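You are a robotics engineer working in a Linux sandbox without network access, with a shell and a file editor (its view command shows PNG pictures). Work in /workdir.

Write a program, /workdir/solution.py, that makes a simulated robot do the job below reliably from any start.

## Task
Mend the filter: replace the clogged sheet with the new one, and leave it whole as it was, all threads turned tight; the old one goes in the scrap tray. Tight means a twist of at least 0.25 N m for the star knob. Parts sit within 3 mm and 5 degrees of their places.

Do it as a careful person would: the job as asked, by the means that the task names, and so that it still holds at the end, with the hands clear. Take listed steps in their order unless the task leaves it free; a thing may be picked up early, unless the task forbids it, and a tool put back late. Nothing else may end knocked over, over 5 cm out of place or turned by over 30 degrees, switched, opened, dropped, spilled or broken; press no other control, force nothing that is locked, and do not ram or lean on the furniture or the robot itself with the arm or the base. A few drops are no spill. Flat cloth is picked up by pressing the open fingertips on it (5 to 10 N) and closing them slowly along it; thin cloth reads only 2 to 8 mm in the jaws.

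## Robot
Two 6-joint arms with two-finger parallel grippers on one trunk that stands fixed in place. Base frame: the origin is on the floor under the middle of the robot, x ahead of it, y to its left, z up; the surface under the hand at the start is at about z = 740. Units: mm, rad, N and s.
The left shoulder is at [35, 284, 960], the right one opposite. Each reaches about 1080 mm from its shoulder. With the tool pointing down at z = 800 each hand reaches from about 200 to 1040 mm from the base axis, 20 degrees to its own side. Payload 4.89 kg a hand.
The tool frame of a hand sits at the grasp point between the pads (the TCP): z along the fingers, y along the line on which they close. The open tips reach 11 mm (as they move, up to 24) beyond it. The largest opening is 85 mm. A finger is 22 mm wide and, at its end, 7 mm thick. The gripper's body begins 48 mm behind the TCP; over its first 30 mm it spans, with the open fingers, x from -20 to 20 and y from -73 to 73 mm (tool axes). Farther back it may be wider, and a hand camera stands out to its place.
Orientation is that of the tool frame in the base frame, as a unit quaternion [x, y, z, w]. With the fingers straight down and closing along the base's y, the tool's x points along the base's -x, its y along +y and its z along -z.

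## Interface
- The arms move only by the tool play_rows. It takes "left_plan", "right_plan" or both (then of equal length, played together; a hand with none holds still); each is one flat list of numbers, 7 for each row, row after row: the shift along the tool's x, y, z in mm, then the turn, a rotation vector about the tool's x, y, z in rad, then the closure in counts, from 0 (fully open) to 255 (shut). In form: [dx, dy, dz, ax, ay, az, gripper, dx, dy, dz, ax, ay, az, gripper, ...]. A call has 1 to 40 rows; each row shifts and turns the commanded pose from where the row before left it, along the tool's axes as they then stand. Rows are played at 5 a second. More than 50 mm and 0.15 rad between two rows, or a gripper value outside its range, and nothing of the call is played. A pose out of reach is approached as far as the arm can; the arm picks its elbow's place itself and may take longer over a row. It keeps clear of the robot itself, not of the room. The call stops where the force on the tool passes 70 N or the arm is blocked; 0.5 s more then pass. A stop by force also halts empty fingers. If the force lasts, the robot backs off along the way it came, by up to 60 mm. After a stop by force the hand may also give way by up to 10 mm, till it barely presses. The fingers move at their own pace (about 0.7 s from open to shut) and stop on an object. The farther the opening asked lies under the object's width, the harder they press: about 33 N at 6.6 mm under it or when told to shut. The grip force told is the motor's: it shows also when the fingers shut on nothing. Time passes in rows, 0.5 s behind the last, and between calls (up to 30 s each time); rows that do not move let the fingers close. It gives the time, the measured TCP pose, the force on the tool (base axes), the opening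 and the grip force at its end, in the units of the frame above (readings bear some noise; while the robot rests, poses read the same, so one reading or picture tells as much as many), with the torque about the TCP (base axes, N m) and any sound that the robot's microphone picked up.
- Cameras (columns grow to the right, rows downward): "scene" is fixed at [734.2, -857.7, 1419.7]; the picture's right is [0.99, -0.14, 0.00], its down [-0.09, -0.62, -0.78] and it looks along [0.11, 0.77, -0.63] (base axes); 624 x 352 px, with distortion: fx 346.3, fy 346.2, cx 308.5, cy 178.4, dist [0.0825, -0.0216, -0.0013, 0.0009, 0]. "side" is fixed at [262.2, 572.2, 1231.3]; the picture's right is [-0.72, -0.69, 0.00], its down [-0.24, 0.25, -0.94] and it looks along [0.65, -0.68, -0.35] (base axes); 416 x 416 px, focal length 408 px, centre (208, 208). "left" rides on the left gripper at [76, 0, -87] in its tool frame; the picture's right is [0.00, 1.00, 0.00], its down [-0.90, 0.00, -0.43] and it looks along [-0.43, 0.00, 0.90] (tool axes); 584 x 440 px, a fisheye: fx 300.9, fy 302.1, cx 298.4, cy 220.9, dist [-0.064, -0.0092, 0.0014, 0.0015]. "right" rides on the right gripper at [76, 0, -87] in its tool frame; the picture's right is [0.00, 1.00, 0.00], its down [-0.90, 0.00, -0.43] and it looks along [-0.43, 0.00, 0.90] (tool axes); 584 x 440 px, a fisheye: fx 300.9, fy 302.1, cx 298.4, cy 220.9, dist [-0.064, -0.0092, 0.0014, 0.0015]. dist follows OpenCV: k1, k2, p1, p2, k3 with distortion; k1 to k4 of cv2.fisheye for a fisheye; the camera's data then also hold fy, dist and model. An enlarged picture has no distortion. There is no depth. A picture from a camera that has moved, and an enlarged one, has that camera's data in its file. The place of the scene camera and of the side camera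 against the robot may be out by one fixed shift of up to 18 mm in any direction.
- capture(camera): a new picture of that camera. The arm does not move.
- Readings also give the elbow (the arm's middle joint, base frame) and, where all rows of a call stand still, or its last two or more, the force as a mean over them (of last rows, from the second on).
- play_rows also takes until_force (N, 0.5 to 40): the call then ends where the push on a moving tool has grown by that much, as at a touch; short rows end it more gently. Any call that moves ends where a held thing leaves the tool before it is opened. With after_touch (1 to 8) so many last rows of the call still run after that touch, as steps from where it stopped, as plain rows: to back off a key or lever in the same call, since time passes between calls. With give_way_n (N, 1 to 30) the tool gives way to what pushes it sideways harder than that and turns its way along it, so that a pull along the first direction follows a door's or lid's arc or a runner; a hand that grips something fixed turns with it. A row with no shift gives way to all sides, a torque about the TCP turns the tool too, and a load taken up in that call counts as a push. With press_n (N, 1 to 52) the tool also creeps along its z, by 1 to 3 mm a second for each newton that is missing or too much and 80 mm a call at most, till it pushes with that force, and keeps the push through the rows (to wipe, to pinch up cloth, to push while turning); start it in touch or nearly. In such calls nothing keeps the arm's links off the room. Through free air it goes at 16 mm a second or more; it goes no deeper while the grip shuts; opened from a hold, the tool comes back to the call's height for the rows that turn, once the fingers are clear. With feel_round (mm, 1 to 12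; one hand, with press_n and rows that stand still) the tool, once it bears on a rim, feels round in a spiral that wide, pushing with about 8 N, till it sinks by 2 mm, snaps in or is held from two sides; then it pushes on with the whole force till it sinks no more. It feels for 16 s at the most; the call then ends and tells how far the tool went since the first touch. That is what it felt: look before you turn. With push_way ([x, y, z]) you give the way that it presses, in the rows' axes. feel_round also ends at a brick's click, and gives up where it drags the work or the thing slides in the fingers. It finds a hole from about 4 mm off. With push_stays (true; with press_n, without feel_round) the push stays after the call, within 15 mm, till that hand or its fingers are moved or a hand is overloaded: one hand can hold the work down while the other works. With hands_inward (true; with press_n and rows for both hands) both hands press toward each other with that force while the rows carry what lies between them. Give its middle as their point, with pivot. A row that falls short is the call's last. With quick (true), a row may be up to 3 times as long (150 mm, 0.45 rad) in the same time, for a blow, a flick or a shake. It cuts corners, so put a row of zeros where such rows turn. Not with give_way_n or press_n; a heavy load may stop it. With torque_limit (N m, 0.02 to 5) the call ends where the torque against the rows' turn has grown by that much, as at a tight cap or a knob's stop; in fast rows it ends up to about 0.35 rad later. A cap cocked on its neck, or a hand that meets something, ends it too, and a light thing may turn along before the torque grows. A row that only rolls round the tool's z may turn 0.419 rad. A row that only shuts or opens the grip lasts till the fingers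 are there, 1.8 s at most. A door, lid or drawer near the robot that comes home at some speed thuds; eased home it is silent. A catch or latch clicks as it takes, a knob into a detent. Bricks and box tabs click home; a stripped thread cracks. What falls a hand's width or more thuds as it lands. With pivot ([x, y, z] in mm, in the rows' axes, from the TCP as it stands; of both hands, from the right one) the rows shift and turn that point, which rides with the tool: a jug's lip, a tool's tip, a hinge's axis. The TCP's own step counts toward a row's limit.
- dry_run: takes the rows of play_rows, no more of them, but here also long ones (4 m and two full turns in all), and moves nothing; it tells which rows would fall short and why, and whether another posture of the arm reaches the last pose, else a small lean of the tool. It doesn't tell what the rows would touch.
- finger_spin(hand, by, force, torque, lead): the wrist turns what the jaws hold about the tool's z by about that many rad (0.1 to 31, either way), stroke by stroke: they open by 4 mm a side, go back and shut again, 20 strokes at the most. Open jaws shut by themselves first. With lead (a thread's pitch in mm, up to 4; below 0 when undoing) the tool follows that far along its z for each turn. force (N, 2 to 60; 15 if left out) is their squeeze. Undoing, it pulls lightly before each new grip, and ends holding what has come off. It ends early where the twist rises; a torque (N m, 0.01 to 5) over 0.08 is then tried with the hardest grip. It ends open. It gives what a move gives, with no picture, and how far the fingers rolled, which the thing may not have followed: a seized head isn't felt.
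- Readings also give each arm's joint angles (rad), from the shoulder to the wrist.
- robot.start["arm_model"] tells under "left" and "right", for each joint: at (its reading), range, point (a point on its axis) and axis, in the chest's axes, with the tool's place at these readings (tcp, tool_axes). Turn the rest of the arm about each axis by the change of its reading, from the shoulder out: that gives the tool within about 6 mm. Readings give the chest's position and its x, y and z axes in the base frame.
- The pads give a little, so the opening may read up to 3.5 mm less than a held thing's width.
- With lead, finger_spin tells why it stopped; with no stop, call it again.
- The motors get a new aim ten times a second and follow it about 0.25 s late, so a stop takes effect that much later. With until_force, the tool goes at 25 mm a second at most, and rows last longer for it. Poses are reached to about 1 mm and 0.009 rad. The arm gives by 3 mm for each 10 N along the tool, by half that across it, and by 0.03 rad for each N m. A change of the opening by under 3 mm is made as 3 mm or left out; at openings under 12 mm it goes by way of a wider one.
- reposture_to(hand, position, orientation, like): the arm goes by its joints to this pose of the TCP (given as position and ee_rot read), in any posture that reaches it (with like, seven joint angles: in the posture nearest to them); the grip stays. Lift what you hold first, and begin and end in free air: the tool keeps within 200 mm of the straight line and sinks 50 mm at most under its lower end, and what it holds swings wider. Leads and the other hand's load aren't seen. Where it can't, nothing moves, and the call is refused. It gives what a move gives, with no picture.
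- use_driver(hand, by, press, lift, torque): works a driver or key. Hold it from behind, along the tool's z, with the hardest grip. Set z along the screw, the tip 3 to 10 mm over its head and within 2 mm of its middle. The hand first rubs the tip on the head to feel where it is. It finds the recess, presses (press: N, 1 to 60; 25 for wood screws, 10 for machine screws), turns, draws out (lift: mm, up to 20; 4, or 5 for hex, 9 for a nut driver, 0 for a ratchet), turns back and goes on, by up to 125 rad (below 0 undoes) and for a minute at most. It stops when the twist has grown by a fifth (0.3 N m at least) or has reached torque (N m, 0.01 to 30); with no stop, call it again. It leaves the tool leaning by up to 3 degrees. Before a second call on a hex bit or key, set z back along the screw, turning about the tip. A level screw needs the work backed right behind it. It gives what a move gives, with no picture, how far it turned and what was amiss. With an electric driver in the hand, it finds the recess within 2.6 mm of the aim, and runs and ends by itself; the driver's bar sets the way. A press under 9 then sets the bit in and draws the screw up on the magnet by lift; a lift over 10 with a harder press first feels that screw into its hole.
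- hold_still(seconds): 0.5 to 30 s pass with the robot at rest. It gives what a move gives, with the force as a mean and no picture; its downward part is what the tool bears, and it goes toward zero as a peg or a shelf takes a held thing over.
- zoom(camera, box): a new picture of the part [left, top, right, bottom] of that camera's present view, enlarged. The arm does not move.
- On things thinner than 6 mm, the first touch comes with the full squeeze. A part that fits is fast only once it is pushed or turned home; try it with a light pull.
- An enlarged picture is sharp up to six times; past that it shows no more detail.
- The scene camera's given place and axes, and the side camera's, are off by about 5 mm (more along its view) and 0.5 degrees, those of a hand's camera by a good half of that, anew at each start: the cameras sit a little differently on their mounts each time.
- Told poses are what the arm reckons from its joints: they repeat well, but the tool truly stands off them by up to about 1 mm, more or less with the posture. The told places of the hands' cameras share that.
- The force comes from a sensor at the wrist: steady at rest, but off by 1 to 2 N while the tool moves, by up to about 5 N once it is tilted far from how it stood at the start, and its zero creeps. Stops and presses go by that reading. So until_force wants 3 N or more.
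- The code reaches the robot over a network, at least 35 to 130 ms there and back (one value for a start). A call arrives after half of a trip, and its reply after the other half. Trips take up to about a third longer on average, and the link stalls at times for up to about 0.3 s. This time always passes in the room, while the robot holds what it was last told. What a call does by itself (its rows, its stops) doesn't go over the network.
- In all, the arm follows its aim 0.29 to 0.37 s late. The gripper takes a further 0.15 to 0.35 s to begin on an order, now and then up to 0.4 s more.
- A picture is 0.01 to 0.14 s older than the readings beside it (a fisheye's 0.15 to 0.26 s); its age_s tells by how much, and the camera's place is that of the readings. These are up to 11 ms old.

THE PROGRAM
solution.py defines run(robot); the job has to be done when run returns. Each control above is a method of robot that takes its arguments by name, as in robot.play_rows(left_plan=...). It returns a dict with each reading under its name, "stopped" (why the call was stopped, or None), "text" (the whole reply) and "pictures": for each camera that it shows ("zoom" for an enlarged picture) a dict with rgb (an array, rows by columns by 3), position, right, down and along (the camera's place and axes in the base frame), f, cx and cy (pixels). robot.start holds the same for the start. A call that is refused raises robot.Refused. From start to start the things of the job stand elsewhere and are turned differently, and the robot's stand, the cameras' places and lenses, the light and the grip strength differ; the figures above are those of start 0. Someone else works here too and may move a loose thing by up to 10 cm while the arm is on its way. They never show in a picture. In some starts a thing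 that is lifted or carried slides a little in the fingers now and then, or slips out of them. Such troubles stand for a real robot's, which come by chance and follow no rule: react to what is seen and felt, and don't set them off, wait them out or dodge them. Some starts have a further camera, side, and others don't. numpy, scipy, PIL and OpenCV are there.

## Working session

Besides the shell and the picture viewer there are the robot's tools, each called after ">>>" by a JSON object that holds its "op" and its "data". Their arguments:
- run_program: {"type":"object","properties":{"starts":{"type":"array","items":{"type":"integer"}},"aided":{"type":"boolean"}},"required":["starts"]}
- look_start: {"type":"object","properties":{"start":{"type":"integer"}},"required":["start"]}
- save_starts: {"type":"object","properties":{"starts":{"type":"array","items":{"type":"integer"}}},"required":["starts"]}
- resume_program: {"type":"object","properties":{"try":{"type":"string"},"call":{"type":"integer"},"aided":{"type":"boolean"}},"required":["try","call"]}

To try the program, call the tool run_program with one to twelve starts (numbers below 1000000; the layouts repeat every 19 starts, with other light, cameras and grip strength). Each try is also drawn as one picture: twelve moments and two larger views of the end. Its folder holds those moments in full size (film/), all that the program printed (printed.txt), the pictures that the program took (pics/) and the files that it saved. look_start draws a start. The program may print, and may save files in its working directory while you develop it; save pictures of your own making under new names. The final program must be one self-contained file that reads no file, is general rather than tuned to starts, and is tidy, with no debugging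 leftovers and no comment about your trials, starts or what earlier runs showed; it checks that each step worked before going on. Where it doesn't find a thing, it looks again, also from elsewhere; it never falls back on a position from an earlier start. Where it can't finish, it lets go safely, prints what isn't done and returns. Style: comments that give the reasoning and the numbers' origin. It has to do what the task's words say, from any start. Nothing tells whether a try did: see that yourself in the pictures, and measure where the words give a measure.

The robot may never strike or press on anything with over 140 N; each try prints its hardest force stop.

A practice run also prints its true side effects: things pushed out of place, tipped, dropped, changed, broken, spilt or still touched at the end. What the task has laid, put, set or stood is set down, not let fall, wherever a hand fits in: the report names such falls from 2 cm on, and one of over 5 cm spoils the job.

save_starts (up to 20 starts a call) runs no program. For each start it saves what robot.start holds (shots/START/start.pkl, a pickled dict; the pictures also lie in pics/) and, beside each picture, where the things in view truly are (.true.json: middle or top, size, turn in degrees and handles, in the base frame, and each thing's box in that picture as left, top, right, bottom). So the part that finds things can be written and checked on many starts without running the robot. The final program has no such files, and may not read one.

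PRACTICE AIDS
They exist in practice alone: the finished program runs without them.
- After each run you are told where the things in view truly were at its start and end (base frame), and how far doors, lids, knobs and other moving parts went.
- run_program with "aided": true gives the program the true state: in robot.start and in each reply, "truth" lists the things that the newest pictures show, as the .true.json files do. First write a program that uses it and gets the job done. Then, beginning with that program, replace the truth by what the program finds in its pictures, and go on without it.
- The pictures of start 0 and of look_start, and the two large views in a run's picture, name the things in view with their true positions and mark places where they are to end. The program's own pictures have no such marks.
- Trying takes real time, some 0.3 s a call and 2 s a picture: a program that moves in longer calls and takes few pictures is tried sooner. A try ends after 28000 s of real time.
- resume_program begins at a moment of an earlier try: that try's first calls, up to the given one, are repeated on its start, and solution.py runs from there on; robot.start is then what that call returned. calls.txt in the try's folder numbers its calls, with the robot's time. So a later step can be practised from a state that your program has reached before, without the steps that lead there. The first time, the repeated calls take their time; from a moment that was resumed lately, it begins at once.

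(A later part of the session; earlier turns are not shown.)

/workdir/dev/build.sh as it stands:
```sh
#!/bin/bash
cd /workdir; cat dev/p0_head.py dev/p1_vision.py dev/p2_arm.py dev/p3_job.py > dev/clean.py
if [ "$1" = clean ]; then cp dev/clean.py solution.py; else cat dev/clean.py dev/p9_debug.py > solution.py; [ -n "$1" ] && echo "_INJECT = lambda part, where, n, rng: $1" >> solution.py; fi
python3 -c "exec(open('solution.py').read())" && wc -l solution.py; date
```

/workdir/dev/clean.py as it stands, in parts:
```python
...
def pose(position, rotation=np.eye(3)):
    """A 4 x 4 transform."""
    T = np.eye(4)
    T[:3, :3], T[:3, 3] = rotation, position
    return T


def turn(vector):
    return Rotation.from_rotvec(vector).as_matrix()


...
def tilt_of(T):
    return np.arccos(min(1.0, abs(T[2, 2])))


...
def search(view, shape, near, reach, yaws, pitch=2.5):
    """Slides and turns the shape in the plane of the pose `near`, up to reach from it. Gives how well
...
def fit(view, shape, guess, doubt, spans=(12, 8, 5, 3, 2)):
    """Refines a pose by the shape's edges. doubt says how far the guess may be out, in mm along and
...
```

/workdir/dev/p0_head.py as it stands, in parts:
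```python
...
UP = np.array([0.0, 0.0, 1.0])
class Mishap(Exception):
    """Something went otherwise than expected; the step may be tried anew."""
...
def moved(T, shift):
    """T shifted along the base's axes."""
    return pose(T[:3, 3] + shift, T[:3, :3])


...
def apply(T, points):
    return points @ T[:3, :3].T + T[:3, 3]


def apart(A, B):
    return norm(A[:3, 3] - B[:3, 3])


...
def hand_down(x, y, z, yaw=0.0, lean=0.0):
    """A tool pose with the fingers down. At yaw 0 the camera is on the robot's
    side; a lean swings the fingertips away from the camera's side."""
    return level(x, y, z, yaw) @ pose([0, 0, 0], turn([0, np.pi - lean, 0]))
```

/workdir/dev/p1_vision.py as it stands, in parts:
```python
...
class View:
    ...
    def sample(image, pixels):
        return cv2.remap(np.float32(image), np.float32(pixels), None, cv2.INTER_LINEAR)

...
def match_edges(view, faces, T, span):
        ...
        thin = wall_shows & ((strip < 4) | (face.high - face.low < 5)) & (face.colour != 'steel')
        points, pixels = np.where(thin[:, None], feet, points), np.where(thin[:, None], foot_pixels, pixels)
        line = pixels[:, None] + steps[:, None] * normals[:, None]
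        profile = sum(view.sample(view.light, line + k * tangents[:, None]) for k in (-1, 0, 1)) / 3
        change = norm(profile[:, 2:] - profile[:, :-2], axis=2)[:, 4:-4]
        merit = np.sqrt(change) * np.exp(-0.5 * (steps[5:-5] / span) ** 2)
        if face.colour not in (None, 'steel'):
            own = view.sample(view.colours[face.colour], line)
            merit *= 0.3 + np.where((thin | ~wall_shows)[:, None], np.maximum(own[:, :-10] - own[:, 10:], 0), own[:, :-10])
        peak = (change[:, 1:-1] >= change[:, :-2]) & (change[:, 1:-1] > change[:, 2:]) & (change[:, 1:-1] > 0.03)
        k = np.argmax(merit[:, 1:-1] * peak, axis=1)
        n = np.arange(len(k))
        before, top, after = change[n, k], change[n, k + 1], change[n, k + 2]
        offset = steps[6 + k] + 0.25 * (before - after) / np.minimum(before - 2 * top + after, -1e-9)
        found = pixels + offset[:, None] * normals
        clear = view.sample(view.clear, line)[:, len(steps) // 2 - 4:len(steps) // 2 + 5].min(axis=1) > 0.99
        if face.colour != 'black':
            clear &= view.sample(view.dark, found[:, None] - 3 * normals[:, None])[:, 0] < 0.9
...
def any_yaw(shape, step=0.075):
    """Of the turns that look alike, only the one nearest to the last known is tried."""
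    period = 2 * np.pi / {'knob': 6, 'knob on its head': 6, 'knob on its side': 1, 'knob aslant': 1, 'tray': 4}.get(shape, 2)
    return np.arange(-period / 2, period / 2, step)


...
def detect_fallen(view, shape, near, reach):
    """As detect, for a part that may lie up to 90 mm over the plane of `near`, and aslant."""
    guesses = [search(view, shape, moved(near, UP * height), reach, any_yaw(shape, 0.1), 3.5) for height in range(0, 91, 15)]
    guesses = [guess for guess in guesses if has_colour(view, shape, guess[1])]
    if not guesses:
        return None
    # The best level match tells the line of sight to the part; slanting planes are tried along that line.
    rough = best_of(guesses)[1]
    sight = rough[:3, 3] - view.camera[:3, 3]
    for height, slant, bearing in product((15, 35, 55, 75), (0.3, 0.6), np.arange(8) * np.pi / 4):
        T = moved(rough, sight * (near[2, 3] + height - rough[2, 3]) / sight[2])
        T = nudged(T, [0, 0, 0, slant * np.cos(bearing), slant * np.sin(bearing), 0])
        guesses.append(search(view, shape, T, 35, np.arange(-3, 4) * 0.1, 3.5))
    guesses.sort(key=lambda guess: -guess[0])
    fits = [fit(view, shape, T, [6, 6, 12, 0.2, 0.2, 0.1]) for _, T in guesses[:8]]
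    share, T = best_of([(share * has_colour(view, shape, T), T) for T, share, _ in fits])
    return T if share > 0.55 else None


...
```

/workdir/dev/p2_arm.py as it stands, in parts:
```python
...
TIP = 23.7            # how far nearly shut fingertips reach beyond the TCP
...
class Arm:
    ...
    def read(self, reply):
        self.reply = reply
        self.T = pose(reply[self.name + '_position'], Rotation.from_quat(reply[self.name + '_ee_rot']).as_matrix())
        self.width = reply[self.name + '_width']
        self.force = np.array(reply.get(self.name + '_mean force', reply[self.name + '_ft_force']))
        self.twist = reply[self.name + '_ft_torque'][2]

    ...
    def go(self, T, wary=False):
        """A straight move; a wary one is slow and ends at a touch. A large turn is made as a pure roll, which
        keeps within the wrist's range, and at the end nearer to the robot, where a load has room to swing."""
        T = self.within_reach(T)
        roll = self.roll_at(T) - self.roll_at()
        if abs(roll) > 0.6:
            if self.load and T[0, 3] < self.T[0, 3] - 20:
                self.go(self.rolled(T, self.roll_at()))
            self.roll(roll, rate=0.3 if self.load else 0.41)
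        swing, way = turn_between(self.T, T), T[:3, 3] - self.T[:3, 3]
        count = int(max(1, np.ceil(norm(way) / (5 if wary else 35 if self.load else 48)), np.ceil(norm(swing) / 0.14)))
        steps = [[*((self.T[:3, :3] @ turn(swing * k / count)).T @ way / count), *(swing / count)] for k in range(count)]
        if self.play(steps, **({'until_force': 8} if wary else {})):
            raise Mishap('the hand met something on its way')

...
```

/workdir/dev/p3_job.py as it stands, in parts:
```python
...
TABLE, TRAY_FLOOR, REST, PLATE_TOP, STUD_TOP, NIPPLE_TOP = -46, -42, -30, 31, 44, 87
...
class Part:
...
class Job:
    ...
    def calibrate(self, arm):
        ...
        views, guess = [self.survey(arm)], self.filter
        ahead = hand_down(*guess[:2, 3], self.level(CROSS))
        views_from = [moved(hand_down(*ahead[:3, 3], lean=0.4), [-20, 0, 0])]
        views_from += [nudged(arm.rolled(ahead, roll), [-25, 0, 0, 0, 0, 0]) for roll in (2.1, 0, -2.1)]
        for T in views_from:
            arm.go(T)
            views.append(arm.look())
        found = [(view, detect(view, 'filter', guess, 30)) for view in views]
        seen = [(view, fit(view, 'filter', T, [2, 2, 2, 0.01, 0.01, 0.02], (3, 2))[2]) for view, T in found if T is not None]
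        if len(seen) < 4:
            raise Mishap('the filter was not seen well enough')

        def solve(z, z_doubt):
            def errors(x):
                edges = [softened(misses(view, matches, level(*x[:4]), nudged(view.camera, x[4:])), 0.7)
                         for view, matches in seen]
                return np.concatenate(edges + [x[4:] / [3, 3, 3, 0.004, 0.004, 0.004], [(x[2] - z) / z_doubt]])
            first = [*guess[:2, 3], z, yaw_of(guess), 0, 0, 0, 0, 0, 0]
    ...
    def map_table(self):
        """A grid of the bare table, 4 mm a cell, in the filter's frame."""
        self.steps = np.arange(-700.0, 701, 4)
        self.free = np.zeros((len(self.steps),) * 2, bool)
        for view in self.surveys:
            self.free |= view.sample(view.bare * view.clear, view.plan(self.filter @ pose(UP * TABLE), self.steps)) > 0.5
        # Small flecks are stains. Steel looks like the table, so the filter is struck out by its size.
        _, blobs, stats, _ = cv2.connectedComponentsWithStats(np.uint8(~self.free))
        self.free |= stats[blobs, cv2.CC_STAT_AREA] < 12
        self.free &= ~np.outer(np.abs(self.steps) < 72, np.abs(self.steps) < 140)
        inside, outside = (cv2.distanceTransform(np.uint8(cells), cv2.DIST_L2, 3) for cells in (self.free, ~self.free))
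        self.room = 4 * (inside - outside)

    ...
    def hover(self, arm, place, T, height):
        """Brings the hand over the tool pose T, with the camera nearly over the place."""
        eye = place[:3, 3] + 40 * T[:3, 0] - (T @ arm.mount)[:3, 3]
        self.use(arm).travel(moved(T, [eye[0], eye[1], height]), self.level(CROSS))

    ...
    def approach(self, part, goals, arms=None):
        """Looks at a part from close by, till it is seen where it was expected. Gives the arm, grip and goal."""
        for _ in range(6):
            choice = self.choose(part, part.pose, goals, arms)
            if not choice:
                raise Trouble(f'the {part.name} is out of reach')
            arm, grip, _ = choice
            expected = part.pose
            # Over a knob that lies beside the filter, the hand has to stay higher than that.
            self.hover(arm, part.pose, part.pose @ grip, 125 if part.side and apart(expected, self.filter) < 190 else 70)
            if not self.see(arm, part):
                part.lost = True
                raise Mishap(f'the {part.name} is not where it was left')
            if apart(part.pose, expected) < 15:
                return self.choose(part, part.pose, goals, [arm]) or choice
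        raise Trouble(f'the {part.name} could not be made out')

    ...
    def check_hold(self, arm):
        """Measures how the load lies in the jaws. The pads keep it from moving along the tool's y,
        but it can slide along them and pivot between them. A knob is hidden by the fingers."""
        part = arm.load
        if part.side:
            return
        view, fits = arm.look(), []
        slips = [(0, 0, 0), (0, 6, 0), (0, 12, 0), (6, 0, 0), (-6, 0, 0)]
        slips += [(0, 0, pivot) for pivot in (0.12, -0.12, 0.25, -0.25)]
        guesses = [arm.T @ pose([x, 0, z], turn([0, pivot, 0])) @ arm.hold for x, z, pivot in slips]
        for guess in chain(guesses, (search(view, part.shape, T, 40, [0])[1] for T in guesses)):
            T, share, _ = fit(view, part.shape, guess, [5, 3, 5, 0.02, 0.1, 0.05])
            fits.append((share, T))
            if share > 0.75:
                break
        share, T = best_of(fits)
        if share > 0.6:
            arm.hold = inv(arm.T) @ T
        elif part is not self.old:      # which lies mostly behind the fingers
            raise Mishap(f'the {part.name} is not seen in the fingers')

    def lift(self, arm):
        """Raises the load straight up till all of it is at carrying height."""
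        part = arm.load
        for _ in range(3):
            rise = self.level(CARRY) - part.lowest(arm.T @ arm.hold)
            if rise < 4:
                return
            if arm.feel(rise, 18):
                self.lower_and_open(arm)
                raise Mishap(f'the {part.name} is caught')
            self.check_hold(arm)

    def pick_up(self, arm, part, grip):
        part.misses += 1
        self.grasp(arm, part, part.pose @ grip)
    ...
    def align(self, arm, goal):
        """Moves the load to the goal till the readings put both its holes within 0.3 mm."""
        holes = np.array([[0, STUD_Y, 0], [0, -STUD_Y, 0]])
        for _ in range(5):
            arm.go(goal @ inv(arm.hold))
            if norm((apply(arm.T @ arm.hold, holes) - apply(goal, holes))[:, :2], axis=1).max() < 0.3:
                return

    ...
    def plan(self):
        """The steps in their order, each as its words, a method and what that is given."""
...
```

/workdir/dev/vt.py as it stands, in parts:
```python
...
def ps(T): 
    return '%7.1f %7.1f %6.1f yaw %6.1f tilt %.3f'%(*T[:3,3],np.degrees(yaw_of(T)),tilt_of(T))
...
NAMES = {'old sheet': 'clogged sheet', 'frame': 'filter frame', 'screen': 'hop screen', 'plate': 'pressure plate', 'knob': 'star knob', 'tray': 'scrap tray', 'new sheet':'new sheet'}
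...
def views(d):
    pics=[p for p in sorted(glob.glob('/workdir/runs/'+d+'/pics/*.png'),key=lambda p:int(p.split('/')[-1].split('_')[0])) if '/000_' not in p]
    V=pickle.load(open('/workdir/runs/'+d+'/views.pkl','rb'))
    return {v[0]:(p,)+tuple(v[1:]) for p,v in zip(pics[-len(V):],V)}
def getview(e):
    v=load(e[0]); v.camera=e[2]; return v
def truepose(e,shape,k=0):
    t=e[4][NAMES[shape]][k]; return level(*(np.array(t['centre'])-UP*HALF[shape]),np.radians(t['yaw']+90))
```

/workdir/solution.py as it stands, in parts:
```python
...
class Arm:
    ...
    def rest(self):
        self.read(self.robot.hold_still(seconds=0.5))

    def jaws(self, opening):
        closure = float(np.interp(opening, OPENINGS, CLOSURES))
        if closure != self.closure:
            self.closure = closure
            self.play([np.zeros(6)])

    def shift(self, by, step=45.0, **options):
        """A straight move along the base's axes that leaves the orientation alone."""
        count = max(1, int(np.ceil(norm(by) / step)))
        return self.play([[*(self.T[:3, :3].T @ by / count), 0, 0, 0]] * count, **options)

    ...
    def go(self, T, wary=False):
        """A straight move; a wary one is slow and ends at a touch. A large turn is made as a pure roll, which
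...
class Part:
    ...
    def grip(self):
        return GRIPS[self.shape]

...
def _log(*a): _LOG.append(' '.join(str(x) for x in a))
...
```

```bash
cd /workdir; n=$(grep -n "is not seen in" runs/025_start114/log.txt | head -1 | cut -d: -f1); sed -n "$((n-32)),$((n+26))p" runs/025_start114/log.txt | cut -c1-170 | grep -v "search\|^==" | awk '!/fit/ || ++k%4==1'; echo ------; n=$(grep -n "jaws missed" runs/025_start118/log.txt | head -1 | cut -d: -f1); sed -n "$((n-16)),$((n+30))p" runs/025_start118/log.txt | cut -c1-170 | grep -v "^=="
```

```text
          ~ filter frame [([859.0, -50.0, 797.0], 0.0, 0)]
  #407 683s r 22r [   0.     -0.21 -107.42    0.      0.      0.  ] g174 until_f=18 > [646.3, -56.5, 871.5] q -2.787 F [-0.1, 0.3, -1.0] M 0.01 w 30.0 17.3  
  #408 684s r still > [646.4, -56.4, 871.6] q -2.787 F [-0.35, 0.2, -1.01] M 0.0 w 30.0 16.9  
  #409 capture right
    fit screen (717.9 -55.9 852.5 y0.6 t0.160) share 0.36 n128  centre [717.56 -55.87 854.47] truth [([709.0, -56.0, 816.0], 0.0, 26)]
    fit screen (710.4 -54.9 855.7 y1.4 t0.043) share 0.22 n84  centre [710.38 -54.86 857.73] truth [([709.0, -56.0, 816.0], 0.0, 26)]
    fit screen (711.9 -55.3 825.3 y0.5 t0.197) share 0.37 n172  centre [712.3  -55.24 827.24] truth [([709.0, -56.0, 816.0], 0.0, 26)]
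    fit screen (718.3 -63.4 850.9 y0.1 t0.078) share 0.26 n117  centre [718.14 -63.36 852.9 ] truth [([709.0, -56.0, 816.0], 0.0, 26)]
    fit screen (721.6 -40.3 874.1 y3.6 t0.326) share 0.29 n113  centre [720.96 -40.21 875.95] truth [([709.0, -56.0, 816.0], 0.0, 26)]
!! check_hold Mishap('the screen is not seen in the fingers')
!! lift Mishap('the screen is not seen in the fingers')
!! pick_up Mishap('the screen is not seen in the fingers')
!! take Mishap('the screen is not seen in the fingers')
!! stack Mishap('the screen is not seen in the fingers')
          ~ hop screen [([678.0, -50.0, 816.0], 0.0, 26)]
  #410 687s r 1r [-30.06  -6.46   0.18   0.    -0.     0.01] g174 > [615.7, -50.1, 871.0] q -2.752 F [0.1, 0.3, -0.6] M 0.0 w 30.0 16.8  
          ~ hop screen [([679.0, -50.0, 816.0], 0.0, 26)]
  #411 688s r still > [615.9, -50.1, 870.9] q -2.752 F [0.02, 0.23, -0.62] M 0.01 w 30.0 17.1  
  #412 capture right
    fit screen (684.5 -50.6 849.8 y-1.1 t0.208) share 0.28 n117  centre [684.12 -50.67 851.76] truth [([679.0, -50.0, 816.0], 0.0, 26)]
    fit screen (683.8 -50.0 851.0 y-0.8 t0.243) share 0.34 n125  centre [683.3  -50.05 852.91] truth [([679.0, -50.0, 816.0], 0.0, 26)]
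------
    search knob on its head r20 (638.2 -339.6 739.6 y113.5 t0.000) 0.25
    search knob on its side r20 (631.7 -332.7 739.6 y-81.4 t0.000) 0.27
    search knob aslant r20 (636.9 -340.3 739.6 y169.8 t0.000) 0.39
    match_knob knob (634.9 -339.5 739.6 y113.5 t0.000) 0.55 truth [([751.0, 312.0, 756.0], 121.0, 0), ([635.0, -340.0, 756.0], 55.0, 0)]
    fit knob (634.6 -339.7 739.6 y115.0 t0.000) share 0.86 n42  centre [ 634.61 -339.69  756.07] truth [([751.0, 312.0, 756.0], 121.0, 0), ([635.0, -340.0, 756.0], 55.0, 
  #468 767s r 1r [0. 0. 0. 0. 0. 0.] g80 > [668.5, -338.3, 845.3] q 0.002 F [0.3, 0.27, 0.43] M 0.0 w 58.0 0.1  
          ~ star knob [([751.0, 312.0, 756.0], 121.0, 0), ([643.0, -252.0, 756.0], 53.0, 0)]
  #469 769s r 8r [33.64 -4.33 14.7  -0.    0.   -0.  ] g80 until_f=8 > [634.7, -339.5, 831.2] q -0.005 F [0.2, 0.8, 0.8] M 0.0 w 58.0 0.1  
  #470 770s r 1r [ 0.07 -0.2   0.6  -0.    0.   -0.  ] g80 > [633.9, -340.0, 830.4] q -0.005 F [0.8, 0.9, 0.1] M 0.0 w 58.0 0.1  
  #471 773s r 11r [-0.68  0.48 54.8   0.    0.    0.  ] g80 until_f=4 > [634.5, -340.0, 775.2] q -0.005 F [0.2, 0.4, 0.6] M 0.01 w 58.0 0.0  
  #472 774s r still > [634.4, -340.0, 775.2] q -0.005 F [0.09, 0.38, 0.56] M 0.01 w 58.0 0.0  
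  #473 776s r 1r [0. 0. 0. 0. 0. 0.] g255 > [634.5, -340.0, 775.2] q -0.005 F [0.14, 0.38, 0.6] M 0.0 w 0.0 30.7  
  #474 777s r still > [634.5, -340.0, 775.2] q -0.005 F [0.15, 0.42, 0.57] M 0.01 w 0.0 30.7  
  #475 778s r 1r [0. 0. 0. 0. 0. 0.] g80 > [634.5, -340.0, 775.2] q -0.007 F [0.15, 0.4, 0.6] M 0.0 w 58.3 0.1  
!! grasp Mishap('the jaws missed the right knob')
!! pick_up Mishap('the jaws missed the right knob')
!! take Mishap('the jaws missed the right knob')
!! set_on_stud Mishap('the jaws missed the right knob')
!! put_on Mishap('the jaws missed the right knob')
  #476 784s r 25r [  -0.01   -0.24 -120.4     0.      0.      0.  ] g80 until_f=10 > [634.7, -340.0, 895.2] q -0.007 F [0.7, 0.1, 0.1] M -0.01 w 58.3 0.1  
  #477 785s r 1r [ -0.    -0.05 -25.4    0.     0.     0.  ] g80 > [635.5, -340.5, 920.3] q -0.007 F [0.3, -0.3, 0.2] M -0.02 w 58.3 0.1  
  #478 787s r 5r [ 0.    0.    0.    0.    0.   -2.05] g80 > [635.7, -340.5, 920.8] q -2.054 F [1.1, 0.5, -0.5] M 0.0 w 58.3 0.0  
  #479 788s r 1r [-33.6    6.31   0.27   0.01   0.    -0.05] g80 > [617.3, -311.6, 920.4] q -2.058 F [0.6, 0.5, 0.0] M 0.0 w 58.3 0.1  
  #480 792s r 15r [ 0.05  0.41 74.8  -0.01 -0.    0.  ] g80 until_f=8 > [617.1, -311.1, 846.0] q -2.056 F [0.1, 0.1, 0.4] M 0.0 w 58.3 0.0  
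  #481 793s r still > [617.0, -311.1, 845.9] q -2.056 F [0.44, 0.23, 0.6] M 0.01 w 58.3 0.0  
  #482 capture right
    search knob r20 (652.6 -346.2 739.6 y102.2 t0.000) 0.01
    search knob on its head r20 (649.0 -352.8 739.6 y102.2 t0.000) 0.01
    search knob on its side r20 (647.7 -353.5 739.6 y-7.7 t0.000) 0.02
    search knob aslant r20 (645.6 -356.1 739.6 y3.8 t0.000) 0.02
    match_knob knob on its side (647.7 -353.5 739.6 y-7.7 t0.000) 0.02 truth [([751.0, 312.0, 756.0], 121.0, 0), ([643.0, -252.0, 756.0], 53.0, 0)]
    search knob r140 (548.7 -332.9 739.6 y142.3 t0.000) 0.32
    search knob on its head r140 (746.8 -325.9 739.6 y104.1 t0.000) 0.22
    search knob on its side r140 (545.2 -337.3 739.6 y-65.0 t0.000) 0.31
    search knob aslant r140 (544.3 -329.5 739.6 y-81.2 t0.000) 0.29
    match_knob knob on its side (545.2 -337.3 739.6 y-65.0 t0.000) 0.31 truth [([751.0, 312.0, 756.0], 121.0, 0), ([643.0, -252.0, 756.0], 53.0, 0)]
!! take Mishap('the right knob is not where it was left')
!! set_on_stud Mishap('the right knob is not where it was left')
!! put_on Mishap('the right knob is not where it was left')
```

```bash
cd /workdir; n=$(grep -n "is not seen in" runs/025_start114/log.txt | head -1 | cut -d: -f1); sed -n "$((n-75)),$((n-30))p" runs/025_start114/log.txt | cut -c1-170 | grep -v "search\|^==\|fit" | tail -12; echo ...;  sed -n "$((n+26)),$((n+110))p" runs/025_start114/log.txt | cut -c1-170 | grep -v "search\|fit" | head -40; grep -h "   hold" runs/02[45]*/log.txt | grep -v knob | python3 -c "
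import sys,re
import numpy as np
for l in sys.stdin:
    a=re.findall(r'\[([^\]]*)\]',l); p=np.array(a[0].split(),float); e=np.array(a[1].split(),float)
    if abs(e[1])>8 or abs(e[0])>8: print(l.strip())
" | head -20
```

```text
  #399 668s r 8r [-35.51   0.09  15.    -0.    -0.    -0.  ] g124 until_f=8 > [645.4, -57.4, 815.3] q -2.791 F [-0.4, 0.4, -0.3] M 0.01 w 43.3 0.2  
  #400 669s r 1r [-0.01 -0.52 -0.7  -0.   -0.    0.  ] g124 > [644.6, -56.7, 816.3] q -2.789 F [0.1, 0.6, -0.3] M 0.0 w 43.3 0.1  
  #401 672s r 12r [ 0.79  0.3  59.45  0.    0.    0.  ] g124 until_f=4 > [646.0, -56.4, 762.2] q -2.789 F [-0.4, 0.7, 2.0] M 0.03 w 43.3 0.3 STOP in row 12 (right hand): 
  #402 673s r still > [646.0, -56.4, 762.3] q -2.789 F [-0.11, 0.51, 0.87] M 0.02 w 43.3 0.1  
  #403 674s r 1r [ 0.  -0.  -1.8  0.   0.   0. ] g124 > [646.2, -56.2, 763.7] q -2.789 F [-0.5, 0.5, 0.2] M 0.02 w 43.3 0.0  
  #404 675s r still > [646.2, -56.3, 763.6] q -2.789 F [-0.38, 0.39, 0.17] M 0.01 w 43.3 0.1  
          ~ hop screen [([717.0, -56.0, 742.0], 0.0, 0)]
  #405 677s r 1r [0. 0. 0. 0. 0. 0.] g174 > [646.2, -56.2, 763.6] q -2.789 F [-0.39, 0.39, 0.26] M -0.02 w 30.0 17.1  
  #406 678s r still > [646.2, -56.3, 763.6] q -2.789 F [-0.46, 0.36, 0.36] M 0.01 w 30.0 17.6  
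          ~ hop screen [([709.0, -56.0, 816.0], 0.0, 26)]
          ~ filter frame [([859.0, -50.0, 797.0], 0.0, 0)]
  #407 683s r 22r [   0.     -0.21 -107.42    0.      0.      0.  ] g174 until_f=18 > [646.3, -56.5, 871.5] q -2.787 F [-0.1, 0.3, -1.0] M 0.01 w 30.0 17.3  
...
!! check_hold Mishap('the screen is not seen in the fingers')
!! set_down Mishap('the screen is not seen in the fingers')
!! put_aside Mishap('the screen is not seen in the fingers')
== lower_and_open right
          ~ hop screen [([687.0, -50.0, 742.0], 0.0, 0)]
  #413 695s r 24r [  0.01  -0.32 115.04   0.     0.     0.  ] g174 until_f=4 > [616.6, -49.6, 763.4] q -2.754 F [1.0, 0.5, 0.6] M 0.03 w 30.0 17.1 STOP in row 24 (right h
== release right
  #414 696s r 1r [0. 0. 0. 0. 0. 0.] g124 > [616.5, -49.6, 763.4] q -2.754 F [0.31, 0.44, 0.27] M 0.01 w 43.3 0.0  
  #415 698s r 3r [  0.03  -0.03 -15.     0.     0.     0.  ] g124 until_f=8 > [615.8, -50.3, 779.0] q -2.754 F [0.4, 0.3, -0.3] M 0.0 w 43.3 0.0  
  #416 699s r 1r [  0.09  -0.09 -45.     0.     0.     0.  ] g124 > [616.1, -50.1, 823.3] q -2.754 F [-0.1, 0.4, 0.0] M 0.0 w 43.3 0.0  
  #417 702s r 15r [  0.15  -0.15 -72.85   0.     0.     0.  ] g124 until_f=10 > [615.9, -49.9, 897.6] q -2.754 F [-0.2, 0.2, -0.3] M 0.01 w 43.3 0.0  
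== let_go left
== find screen
== look_from right 
  #418 703s r 1r [  0.05  -0.05 -23.55   0.     0.     0.  ] g124 > [616.2, -49.8, 920.5] q -2.754 F [-0.5, 0.2, -0.4] M 0.0 w 43.3 0.1  
  #419 706s r 8r [0.   0.   0.   0.   0.   3.09] g124 > [616.2, -49.8, 920.3] q 0.339 F [0.0, -0.1, -0.3] M 0.01 w 43.3 0.1  
  #420 707s r 3r [-92.49  -2.74 -69.58   0.     0.     0.05] g124 > [709.0, -50.2, 989.8] q 0.339 F [-0.6, -0.1, -0.1] M 0.01 w 43.3 0.0  
  #421 709s r 1r [0. 0. 0. 0. 0. 0.] g0 > [708.9, -50.3, 989.9] q 0.337 F [-0.46, -0.08, -0.29] M 0.02 w 84.2 0.0  
  #422 710s r still > [708.9, -50.3, 989.9] q 0.337 F [-0.45, -0.09, -0.3] M 0.01 w 84.2 0.0  
  #423 capture right
    detect_fallen screen (686.7 -49.9 741.7 y-0.2 t0.002) [686.68 -49.94 743.72] [([687.0, -50.0, 742.0], 0.0, 0)]
== stack screen
== take screen 
  #424 716s r 8r [ 0.    0.    0.    0.    0.   -3.11] g0 > [709.0, -50.3, 989.8] q -2.773 F [-0.1, 0.3, -0.4] M 0.03 w 84.2 0.1  
  #425 717s r 2r [-58.46   0.75  68.83   0.     0.    -0.03] g0 > [650.1, -48.7, 921.2] q -2.77 F [0.3, 0.1, 0.1] M 0.02 w 84.2 0.1  
  #426 721s r 19r [ 0.23  1.29 90.35 -0.    0.   -0.  ] g0 until_f=8 > [650.3, -50.5, 829.8] q -2.772 F [-0.2, 0.7, 0.3] M 0.03 w 84.2 0.0  
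  #427 722s r still > [650.2, -50.4, 829.9] q -2.772 F [-0.12, 0.69, 0.41] M 0.03 w 84.2 0.0  
  #428 capture right
== pick_up right screen 
== grasp right screen 
  #429 724s r 1r [0. 0. 0. 0. 0. 0.] g124 > [650.2, -50.5, 829.8] q -2.77 F [-0.06, 0.43, 0.12] M 0.02 w 43.3 0.0  
  #430 726s r 8r [-34.94  -1.05  13.87  -0.    -0.    -0.  ] g124 until_f=8 > [615.5, -49.9, 816.4] q -2.759 F [0.0, 0.2, 0.1] M 0.01 w 43.3 0.2  
  #431 727s r 1r [-0.2  -0.62  0.55  0.   -0.    0.01] g124 > [615.5, -49.9, 816.4] q -2.752 F [0.1, 0.3, 0.1] M 0.01 w 43.3 0.0  
  #432 730s r 12r [ 0.16 -0.26 59.55  0.    0.    0.  ] g124 until_f=4 > [614.3, -49.6, 762.1] q -2.751 F [0.0, 0.1, 1.0] M 0.01 w 43.3 0.0 STOP in row 12 (right hand): t
  #433 732s r still > [614.3, -49.6, 762.2] q -2.751 F [0.15, 0.18, 0.61] M 0.01 w 43.3 0.2  
  #434 732s r 1r [-0.01 -0.01 -1.8   0.    0.    0.  ] g124 > [614.3, -49.5, 763.8] q -2.752 F [0.1, 0.3, 0.0] M 0.01 w 43.3 0.0  
  #435 734s r still > [614.3, -49.5, 763.8] q -2.752 F [0.2, 0.44, -0.1] M 0.01 w 43.3 0.0  
  #436 735s r 1r [0. 0. 0. 0. 0. 0.] g174 > [614.3, -49.5, 763.9] q -2.752 F [0.17, 0.47, -0.02] M -0.02 w 30.0 16.8  
  #437 736s r still > [614.3, -49.5, 763.8] q -2.752 F [0.14, 0.43, 0.09] M 0.01 w 30.0 17.5  
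== lift right
hold old sheet [-70.89  -0.01  23.6 ] [-0.95  8.61 -0.38]
hold old sheet [-70.97  -0.13  23.74] [-0.96  8.64 -0.24]
hold plate [ 1.92  0.14 35.63] [ 0.46 17.25 -0.49]
hold plate [ 1.93  0.22 35.68] [ 0.68 17.3  -0.36]
hold plate [ 1.92 -0.   35.54] [ 0.1  17.23 -0.87]
hold old sheet [-69.47  -0.38  25.75] [-0.88 15.69 -0.69]
hold old sheet [-71.72  -0.52  24.62] [-1.04  9.52 -0.44]
hold old sheet [-70.36   0.52  22.38] [-0.97  8.55  0.33]
hold old sheet [-72.51   0.13  10.96] [  0.18 -15.64   0.55]
```

```bash
cd /workdir; for pat in "-72.51   0.13  10.96" "-69.47  -0.38  25.75" "-71.72  -0.52  24.62" "-70.36   0.52  22.38"; do grep -h -B4 -F -e "$pat" runs/02[45]*/log.txt | grep -E "fit|hold old" | cut -c1-150; grep -l -F -e "$pat" runs/02[45]*/log.txt; done; cat dev/vt.py | head -40
```

```text
    fit old sheet (794.7 78.3 834.3 y-4.7 t0.201) share 0.31 n61  centre [795.11  78.28 836.25] truth [([810.0, 100.0, 852.0], 0.0, 0)]
    fit old sheet (807.5 100.6 868.9 y-0.6 t0.321) share 0.60 n38  centre [806.84 100.6  870.78] truth [([810.0, 100.0, 852.0], 0.0, 0)]
   hold old sheet [-72.51   0.13  10.96] [  0.18 -15.64   0.55]
runs/025_start119/log.txt
    fit old sheet (817.5 -113.7 844.5 y-0.9 t0.277) share 0.35 n97  centre [ 818.   -113.77  846.42] truth [([859.0, -100.0, 851.0], 0.0, 0)]
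    fit old sheet (855.8 -99.1 870.7 y0.3 t0.355) share 0.62 n44  centre [855.06 -99.09 872.57] truth [([859.0, -100.0, 851.0], 0.0, 0)]
   hold old sheet [-69.47  -0.38  25.75] [-0.88 15.69 -0.69]
runs/024_start108/log.txt
    fit old sheet (830.1 -320.2 845.1 y0.2 t0.089) share 0.91 n47  centre [ 830.26 -320.21  847.06] truth [([830.0, -319.0, 845.0], 0.0, 4)]
   hold old sheet [-71.72  -0.52  24.62] [-1.04  9.52 -0.44]
runs/025_start110/log.txt
    fit old sheet (807.9 51.9 854.0 y-0.3 t0.082) share 0.88 n32  centre [808.1   51.94 855.95] truth [([810.0, 51.0, 857.0], 0.0, 0)]
   hold old sheet [-70.36   0.52  22.38] [-0.97  8.55  0.33]
runs/025_start117/log.txt
import sys,json,glob,time
exec(open('/workdir/dev/p0_head.py').read()+open('/workdir/dev/p1_vision.py').read())
np.set_printoptions(suppress=True,linewidth=200,precision=2)
def load(path):
    d=json.load(open(path.replace('.png','.json'))); d['rgb']=cv2.imread(path)[:,:,::-1].copy()
    R=np.array([d['right'],d['down'],d['along']]).T
    return View(d,pose(d['position'],Rotation.from_matrix(R).as_matrix()))
def draw(v,shape,T,m=None,S=2):
    im=cv2.resize(v.lens['rgb'][:,:,::-1],None,fx=S,fy=S,interpolation=cv2.INTER_CUBIC)
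    im[cv2.resize(v.clear,None,fx=S,fy=S)<.5]//=2
    if m is None:
        for f in SHAPES[shape]:
            for p in v.project(apply(T,f.points)): cv2.circle(im,tuple(int(x) for x in (p+.5)*S),1,(0,255,0),-1)
    else:
        r=misses(v,m,T)
        for row,e in zip(m,r):
            cv2.circle(im,tuple(int(x) for x in (row[3:5]+.5)*S),1,(0,255,0) if abs(e)<.5 else (0,0,255) if e<0 else (255,0,0),-1)
    return im
def sheet(ims,cols,out='/tmp/m.png',W=1750):
    while len(ims)%cols: ims.append(np.zeros_like(ims[0]))
    M=np.vstack([np.hstack(ims[i:i+cols]) for i in range(0,len(ims),cols)])
    if M.shape[1]>W: M=cv2.resize(M,(W,M.shape[0]*W//M.shape[1]),interpolation=cv2.INTER_AREA)
    cv2.imwrite(out,M)
def ps(T): 
    return '%7.1f %7.1f %6.1f yaw %6.1f tilt %.3f'%(*T[:3,3],np.degrees(yaw_of(T)),tilt_of(T))
def P(run,n): return glob.glob('/workdir/runs/%03d_*/pics/%03d_*.png'%(run,n))[0]
import pickle
NAMES = {'old sheet': 'clogged sheet', 'frame': 'filter frame', 'screen': 'hop screen', 'plate': 'pressure plate', 'knob': 'star knob', 'tray': 'scrap tray', 'new sheet':'new sheet'}
HALF = {'old sheet': 2, 'new sheet': 2, 'frame': 7, 'screen': 2, 'plate': 32, 'knob': 16.5, 'tray': 15}
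def views(d):
    pics=[p for p in sorted(glob.glob('/workdir/runs/'+d+'/pics/*.png'),key=lambda p:int(p.split('/')[-1].split('_')[0])) if '/000_' not in p]
    V=pickle.load(open('/workdir/runs/'+d+'/views.pkl','rb'))
    return {v[0]:(p,)+tuple(v[1:]) for p,v in zip(pics[-len(V):],V)}
def getview(e):
    v=load(e[0]); v.camera=e[2]; return v
def truepose(e,shape,k=0):
    t=e[4][NAMES[shape]][k]; return level(*(np.array(t['centre'])-UP*HALF[shape]),np.radians(t['yaw']+90))
```

```bash
cd /workdir/dev; cat > /tmp/h.py <<'E'
exec(open('/workdir/dev/vt.py').read())
import re,os
from multiprocessing import Pool
def job(d):
    V=views(d); L=open('/workdir/runs/'+d+'/log.txt').read().split('\n'); out=[]
    for i,l in enumerate(L):
        if l.startswith('== check_hold'):
            blk=L[i+1:i+5]
            cap=[b for b in blk if 'capture' in b]; f=[b for b in blk if 'fit ' in b]
            if not cap or not f: continue
            n=int(re.search(r'#(\d+)',cap[0]).group(1)); shape=re.search(r'fit (.*?) \(',f[0]).group(1)
            if shape!='old sheet': continue
            e=V[n]; v=getview(e)
            if e[4][NAMES[shape]][0]['tilt']>1: continue
            P=truepose(e,shape); T=e[3]; hold=inv(T)@P
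            res=[]
            for x,z,p in [(0,0,0),(0,6,0),(0,12,0),(6,0,0),(-6,0,0)]+[(0,0,s*a) for a in (.12,.25,.4,.55,.7) for s in (1,-1)]:
                g=T@pose([x,0,z+18],turn([0,p,0]))@pose([0,0,-18])@hold
                Q,sh,m=fit(v,shape,g,[5,3,5,0.02,0.1,0.05])
                res.append((sh,len(m),Q[2,3]-P[2,3],tilt_of(Q)))
            bad=[r for r in res if abs(r[2])>6]
            out.append('%s #%d first %.2f n%d dz%.1f | worst false %s'%(d[-8:],n,*res[0][:3],'%.2f n%d dz%.0f'%max(bad)[:3] if bad else ''))
    return out
ds=[os.path.basename(d) for d in sorted(glob.glob('/workdir/runs/025_*'))+glob.glob('/workdir/runs/024_start108')]
with Pool(4) as p:
    for o in p.map(job,ds): print('\n'.join(o))
E
nproc; time python3 /tmp/h.py
```

```text
2
start103 #292 first 0.82 n42 dz0.9 | worst false 0.69 n56 dz-8
start103 #298 first 0.89 n62 dz1.3 | worst false 0.65 n71 dz-9
start106 #418 first 0.86 n35 dz1.7 | worst false 0.67 n42 dz47
start106 #424 first 0.90 n52 dz1.4 | worst false 0.66 n78 dz-13
start110 #295 first 0.88 n34 dz2.3 | worst false 0.73 n49 dz-9
start111 #293 first 0.85 n40 dz2.1 | worst false 0.62 n28 dz40
start111 #299 first 0.91 n53 dz1.4 | worst false 0.62 n43 dz44
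start112 #292 first 0.64 n45 dz1.7 | worst false 0.67 n40 dz11
start112 #298 first 0.76 n52 dz2.3 | worst false 0.64 n43 dz42
start113 #323 first 0.95 n56 dz1.7 | worst false 0.64 n80 dz-11
start114 #291 first 0.88 n33 dz1.6 | worst false 0.72 n33 dz-7
start114 #297 first 0.96 n52 dz1.2 | worst false 0.74 n46 dz-8
start115 #298 first 0.80 n57 dz1.2 | worst false 0.68 n80 dz-11
start115 #304 first 0.89 n64 dz1.5 | worst false 0.65 n80 dz-10
start116 #294 first 0.78 n47 dz1.6 | worst false 0.69 n44 dz13
start116 #300 first 0.79 n62 dz1.3 | worst false 0.62 n81 dz-11
start117 #317 first 0.90 n28 dz0.2 | worst false 0.79 n29 dz9
start117 #320 first 0.86 n34 dz1.8 | worst false 0.72 n34 dz7
start118 #296 first 0.80 n40 dz1.7 | worst false 0.69 n41 dz8
start118 #302 first 0.90 n55 dz1.5 | worst false 0.68 n45 dz31
start119 #313 first 0.71 n43 dz1.3 | worst false 0.67 n40 dz6
start108 #432 first 0.62 n56 dz-4.6 | worst false 0.63 n47 dz30
start108 #435 first 0.69 n54 dz0.8 | worst false 0.71 n51 dz16
real	0m11.210s
user	0m20.664s
sys	0m0.396s
```

```bash
cd /workdir/dev; python3 - <<'E'
def edit(f, pairs):
    s=open(f).read()
    for a,b in pairs:
        assert s.count(a)==1,(a,s.count(a))
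        s=s.replace(a,b)
    open(f,'w').write(s)
edit('p3_job.py',[
("""        slips += [(0, 0, pivot) for pivot in (0.12, -0.12, 0.25, -0.25)]
        guesses = [arm.T @ pose([x, 0, z], turn([0, pivot, 0])) @ arm.hold for x, z, pivot in slips]
""","""        slips += [(0, 0, sign * pivot) for pivot in (0.12, 0.25, 0.4, 0.55, 0.7) for sign in (1, -1)]
        pinch = pose([0, 0, TIP - 5])
        guesses = [arm.T @ pinch @ pose([x, 0, z], turn([0, pivot, 0])) @ inv(pinch) @ arm.hold
                   for x, z, pivot in slips]
"""),
("""        if share > 0.6:
            arm.hold = inv(arm.T) @ T
        elif part is not self.old:      # which lies mostly behind the fingers
""","""        # The old sheet lies mostly behind the fingers: only a good fit is believed, and none is no mishap.
        if share > (0.75 if part is self.old else 0.6):
            arm.hold = inv(arm.T) @ T
        elif part is not self.old:
"""),
("""            self.check_hold(arm)
            self.align(arm,""","""            self.check_hold(arm)
            if tilt_of(seat @ inv(arm.hold)) > 0.25:
                raise Mishap(f'the {part.name} hangs askew in the fingers')
            self.align(arm,"""),
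("""        seen = [(view, fit(view, 'filter', T, [2, 2, 2, 0.01, 0.01, 0.02], (3, 2))[2]) for view, T in found if T is not None]
""","""        doubt = [2, 2, 2, 0.01, 0.01, 0.02]
        seen = [(view, fit(view, 'filter', T, doubt, (3, 2))[2]) for view, T in found if T is not None]
"""),
("""            self.free |= view.sample(view.bare * view.clear, view.plan(self.filter @ pose(UP * TABLE), self.steps)) > 0.5
""","""            pixels = view.plan(self.filter @ pose(UP * TABLE), self.steps)
            self.free |= view.sample(view.bare * view.clear, pixels) > 0.5
"""),
("""            self.hover(arm, part.pose, part.pose @ grip, 125 if part.side and apart(expected, self.filter) < 190 else 70)
""","""            height = 125 if part.side and apart(expected, self.filter) < 190 else 70
            self.hover(arm, part.pose, part.pose @ grip, height)
"""),
])
edit('p2_arm.py',[
("""        steps = [[*((self.T[:3, :3] @ turn(swing * k / count)).T @ way / count), *(swing / count)] for k in range(count)]
""","""        axes = [self.T[:3, :3] @ turn(swing * k / count) for k in range(count)]
        steps = [np.r_[R.T @ way, swing] / count for R in axes]
""")])
edit('p1_vision.py',[
("""            merit *= 0.3 + np.where((thin | ~wall_shows)[:, None], np.maximum(own[:, :-10] - own[:, 10:], 0), own[:, :-10])
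""","""            inner, outer = own[:, :-10], own[:, 10:]
            merit *= 0.3 + np.where((thin | ~wall_shows)[:, None], np.maximum(inner - outer, 0), inner)
"""),
("""    period = 2 * np.pi / {'knob': 6, 'knob on its head': 6, 'knob on its side': 1, 'knob aslant': 1, 'tray': 4}.get(shape, 2)
""","""    folds = {'knob': 6, 'knob on its head': 6, 'knob on its side': 1, 'knob aslant': 1, 'tray': 4}
    period = 2 * np.pi / folds.get(shape, 2)
"""),
("""    guesses = [search(view, shape, moved(near, UP * height), reach, any_yaw(shape, 0.1), 3.5) for height in range(0, 91, 15)]
""","""    guesses = [search(view, shape, moved(near, UP * height), reach, any_yaw(shape, 0.1), 3.5)
               for height in range(0, 91, 15)]
""")])
s=open('p0_head.py').read()
s='''"""Replaces the clogged sheet of a plate filter.

From the base up, the filter is: sheet, frame, screen and plate, all threaded on two studs and clamped by two
star knobs. The knobs are unscrewed and the layers laid out on bare table, the old sheet goes into the tray,
and the filter is built up again on the new sheet and screwed tight.

Things are found in the hand cameras' pictures by their colour and outline. Every step checks its result by
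sight or touch; after a mishap the hands are freed, what was lost is sought, and the step is tried anew.
Units are mm, rad and N.
"""
'''+s.rstrip('\n')+'\n'
open('p0_head.py','w').write(s)
E
./build.sh; awk 'length>120{print FILENAME": "FNR": "length}' p0_head.py p1_vision.py p2_arm.py p3_job.py
cat > /tmp/h2.py <<'E'
exec(open('/workdir/dev/vt.py').read())
exec(open('/workdir/dev/p2_arm.py').read()); exec(open('/workdir/dev/p3_job.py').read())
V=views('025_start114')
for n in (409,412):
    e=V[n]
    class A: pass
    arm=A(); arm.T=e[3]; arm.look=lambda: getview(e); arm.load=Part('screen'); arm.hold=inv(hand_down(-72,0,21.6-2,np.pi))
    j=Job.__new__(Job); j.old=None; t=time.time(); j.check_hold(arm); P=arm.T@arm.hold; print(ps(P), apply(P,UP*2), e[4]['hop screen'][0]['centre'], time.time()-t)
E
python3 /tmp/h2.py
```

```text
1409 solution.py
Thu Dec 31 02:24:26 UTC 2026
  708.6   -56.2  816.5 yaw    0.3 tilt 0.453 [709.5  -56.21 818.29] [709.0, -56.0, 816.0] 0.968937873840332
  678.0   -50.4  815.7 yaw   -0.2 tilt 0.455 [678.93 -50.44 817.48] [679.0, -50.0, 816.0] 0.9152345657348633
```

```bash
cd /workdir/dev; cat > t_pivot.py <<'E'
# ---- test harness: makes sheets droop in the jaws
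_g0 = Job.grasp; _SEEN = {}
def _grasp(self, arm, part, T):
    _g0(self, arm, part, T)
    _SEEN[part.name] = _SEEN.get(part.name, 0) + 1
    if (part.name, _SEEN[part.name]) not in (('screen', 2), ('new sheet', 1), ('old sheet', 1), ('frame', 2)): return
    th = _RNG.uniform(0.25, 0.6) * (-1 if part.name == 'old sheet' else 1)
    pinch = pose([0, 0, TIP - 5]); T0 = arm.T; arm.load = None
    arm.jaws(part.grip.opening)
    best = [moved(T0 @ pinch @ pose([0, 0, 0], turn([0, s * th, 0])) @ inv(pinch), UP * 9 * abs(th)) for s in (1, -1)]
    L = max(best, key=lambda L: -(T0 @ inv(L) @ part.pose)[2, 3])
    arm.go(L); arm.jaws(part.grip.closing); arm.rest(); arm.load = part
    arm.shift(UP * 90); arm.go(moved(T0, UP * 90)); _log('** injected pivot', part.name, th); print('pivot', part.name, round(th, 2))
    self.check_hold(arm)
Job.grasp = _grasp
E
./build.sh; cat t_pivot.py >> ../solution.py
```

```text
1409 solution.py
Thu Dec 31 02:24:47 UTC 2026
```

>>> {"op": "run_program", "data": {"starts": [120,121,122,123], "aided": true}}

```text
start 120: the program ran to its end; ended at 1476 s after 825 calls; force stops 0; side effects: none; picture: runs/026_start120/film.png
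truly, at the start (base frame, mm): new sheet middle [863.0, 316.0, 758.0], turned -107.0 degrees; hop screen middle [810.0, 100.0, 806.0], turned -90.0 degrees; filter frame middle [810.0, 100.0, 797.0], turned -90.0 degrees; pressure plate middle [810.0, 100.0, 840.0], turned -90.0 degrees; star knob middle [810.0, 168.0, 833.0], turned -90.0 degrees; star knob middle [810.0, 32.0, 833.0], turned -90.0 degrees; clogged sheet middle [810.0, 100.0, 788.0], turned -90.0 degrees; scrap tray top [830.0, -220.0, 744.0], turned -90.0 degrees; sheet rest middle [767.0, 345.0, 748.0], turned -107.0 degrees; scrap tray middle [830.0, -220.0, 755.0], turned -90.0 degrees
truly, at the end (base frame, mm): new sheet middle [810.0, 99.0, 788.0], turned -90.0 degrees; hop screen middle [810.0, 99.0, 806.0], turned -90.0 degrees; filter frame middle [809.0, 100.0, 797.0], turned -90.0 degrees; pressure plate middle [810.0, 100.0, 840.0], turned -90.0 degrees; star knob middle [810.0, 168.0, 833.0], turned -64.0 degrees; star knob middle [810.0, 32.0, 833.0], turned -17.0 degrees; clogged sheet middle [831.0, -221.0, 746.0], turned -90.0 degrees; scrap tray top [830.0, -220.0, 744.0], turned -90.0 degrees; sheet rest middle [767.0, 345.0, 748.0], turned -107.0 degrees
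pivot old sheet -0.36
Mishap: the old sheet does not go into the tray
pivot new sheet 0.32
Mishap: the new sheet hangs askew in the fingers
pivot frame 0.31
Mishap: the frame hangs askew in the fingers
pivot screen 0.33
Mishap: the screen has left the fingers
Done: the new sheet is in, both knobs are tight, and the old sheet lies in the tray.

start 121: the program ran to its end; ended at 1368 s after 799 calls; force stops 0; side effects: none; picture: runs/026_start121/film.png
truly, at the start (base frame, mm): new sheet middle [933.0, 219.0, 758.0], turned -107.0 degrees; hop screen middle [860.0, 0.0, 806.0], turned -90.0 degrees; filter frame middle [860.0, 0.0, 797.0], turned -90.0 degrees; pressure plate middle [860.0, 0.0, 840.0], turned -90.0 degrees; star knob middle [860.0, 68.0, 833.0], turned -90.0 degrees; star knob middle [860.0, -68.0, 833.0], turned -90.0 degrees; clogged sheet middle [860.0, 0.0, 788.0], turned -90.0 degrees; scrap tray top [880.0, -320.0, 744.0], turned -90.0 degrees; sheet rest middle [837.0, 249.0, 748.0], turned -107.0 degrees
truly, at the end (base frame, mm): new sheet middle [860.0, 1.0, 788.0], turned -90.0 degrees; hop screen middle [860.0, -1.0, 806.0], turned -90.0 degrees; filter frame middle [860.0, -1.0, 797.0], turned -90.0 degrees; pressure plate middle [860.0, -1.0, 840.0], turned -90.0 degrees; star knob middle [860.0, 68.0, 833.0], turned -9.0 degrees; star knob middle [860.0, -68.0, 833.0], turned -38.0 degrees; clogged sheet middle [880.0, -320.0, 746.0], turned -90.0 degrees; scrap tray top [880.0, -320.0, 744.0], turned -90.0 degrees
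pivot old sheet -0.5
pivot new sheet 0.42
Mishap: the new sheet hangs askew in the fingers
pivot frame 0.47
Mishap: the frame hangs askew in the fingers
pivot screen 0.38
Mishap: the screen has left the fingers
Done: the new sheet is in, both knobs are tight, and the old sheet lies in the tray.

start 122: the program ran to its end; ended at 1314 s after 827 calls; force stops 0; side effects: none; picture: runs/026_start122/film.png
truly, at the start (base frame, mm): new sheet middle [921.0, 315.0, 758.0], turned -72.0 degrees; hop screen middle [860.0, 50.0, 806.0], turned -90.0 degrees; filter frame middle [860.0, 50.0, 797.0], turned -90.0 degrees; pressure plate middle [860.0, 50.0, 840.0], turned -90.0 degrees; star knob middle [860.0, 118.0, 833.0], turned -90.0 degrees; star knob middle [860.0, -18.0, 833.0], turned -90.0 degrees; clogged sheet middle [860.0, 50.0, 788.0], turned -90.0 degrees; scrap tray top [880.0, -270.0, 744.0], turned -90.0 degrees; sheet rest middle [826.0, 284.0, 748.0], turned -72.0 degrees; scrap tray middle [880.0, -270.0, 755.0], turned -90.0 degrees
truly, at the end (base frame, mm): new sheet middle [860.0, 50.0, 788.0], turned -90.0 degrees; hop screen middle [861.0, 50.0, 806.0], turned -90.0 degrees; filter frame middle [860.0, 49.0, 797.0], turned -90.0 degrees; pressure plate middle [860.0, 50.0, 840.0], turned -90.0 degrees; star knob middle [860.0, 118.0, 833.0], turned -52.0 degrees; star knob middle [860.0, -18.0, 833.0], turned -36.0 degrees; clogged sheet middle [876.0, -277.0, 746.0], turned -90.0 degrees; scrap tray top [880.0, -270.0, 744.0], turned -90.0 degrees
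pivot old sheet -0.26
pivot new sheet 0.58
Mishap: the new sheet hangs askew in the fingers
pivot frame 0.36
Mishap: the frame hangs askew in the fingers
pivot screen 0.3
Mishap: the screen hangs askew in the fingers
Done: the new sheet is in, both knobs are tight, and the old sheet lies in the tray.

start 123: the program ran to its end; ended at 1375 s after 820 calls; force stops 0; side effects: none; picture: runs/026_start123/film.png
truly, at the start (base frame, mm): new sheet middle [850.0, 251.0, 758.0], turned -97.0 degrees; hop screen middle [810.0, 50.0, 806.0], turned -90.0 degrees; filter frame middle [810.0, 50.0, 797.0], turned -90.0 degrees; pressure plate middle [810.0, 50.0, 840.0], turned -90.0 degrees; star knob middle [810.0, 118.0, 833.0], turned -90.0 degrees; star knob middle [810.0, -18.0, 833.0], turned -90.0 degrees; clogged sheet middle [810.0, 50.0, 788.0], turned -90.0 degrees; scrap tray top [830.0, -270.0, 744.0], turned -90.0 degrees; sheet rest middle [750.0, 262.0, 748.0], turned -97.0 degrees; scrap tray middle [830.0, -270.0, 755.0], turned -90.0 degrees
truly, at the end (base frame, mm): new sheet middle [810.0, 49.0, 788.0], turned -90.0 degrees; hop screen middle [810.0, 49.0, 806.0], turned -90.0 degrees; filter frame middle [810.0, 51.0, 797.0], turned -90.0 degrees; pressure plate middle [810.0, 50.0, 840.0], turned -90.0 degrees; star knob middle [810.0, 118.0, 833.0], turned -7.0 degrees; star knob middle [810.0, -18.0, 833.0], turned -32.0 degrees; clogged sheet middle [825.0, -279.0, 746.0], turned -90.0 degrees; scrap tray top [830.0, -270.0, 744.0], turned -90.0 degrees; sheet rest middle [750.0, 262.0, 748.0], turned -97.0 degrees
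pivot old sheet -0.33
pivot new sheet 0.31
Mishap: the new sheet hangs askew in the fingers
pivot frame 0.37
Mishap: the frame hangs askew in the fingers
pivot screen 0.45
Mishap: the screen has left the fingers
Mishap: the screen is not where it was left
Done: the new sheet is in, both knobs are tight, and the old sheet lies in the tray.
```

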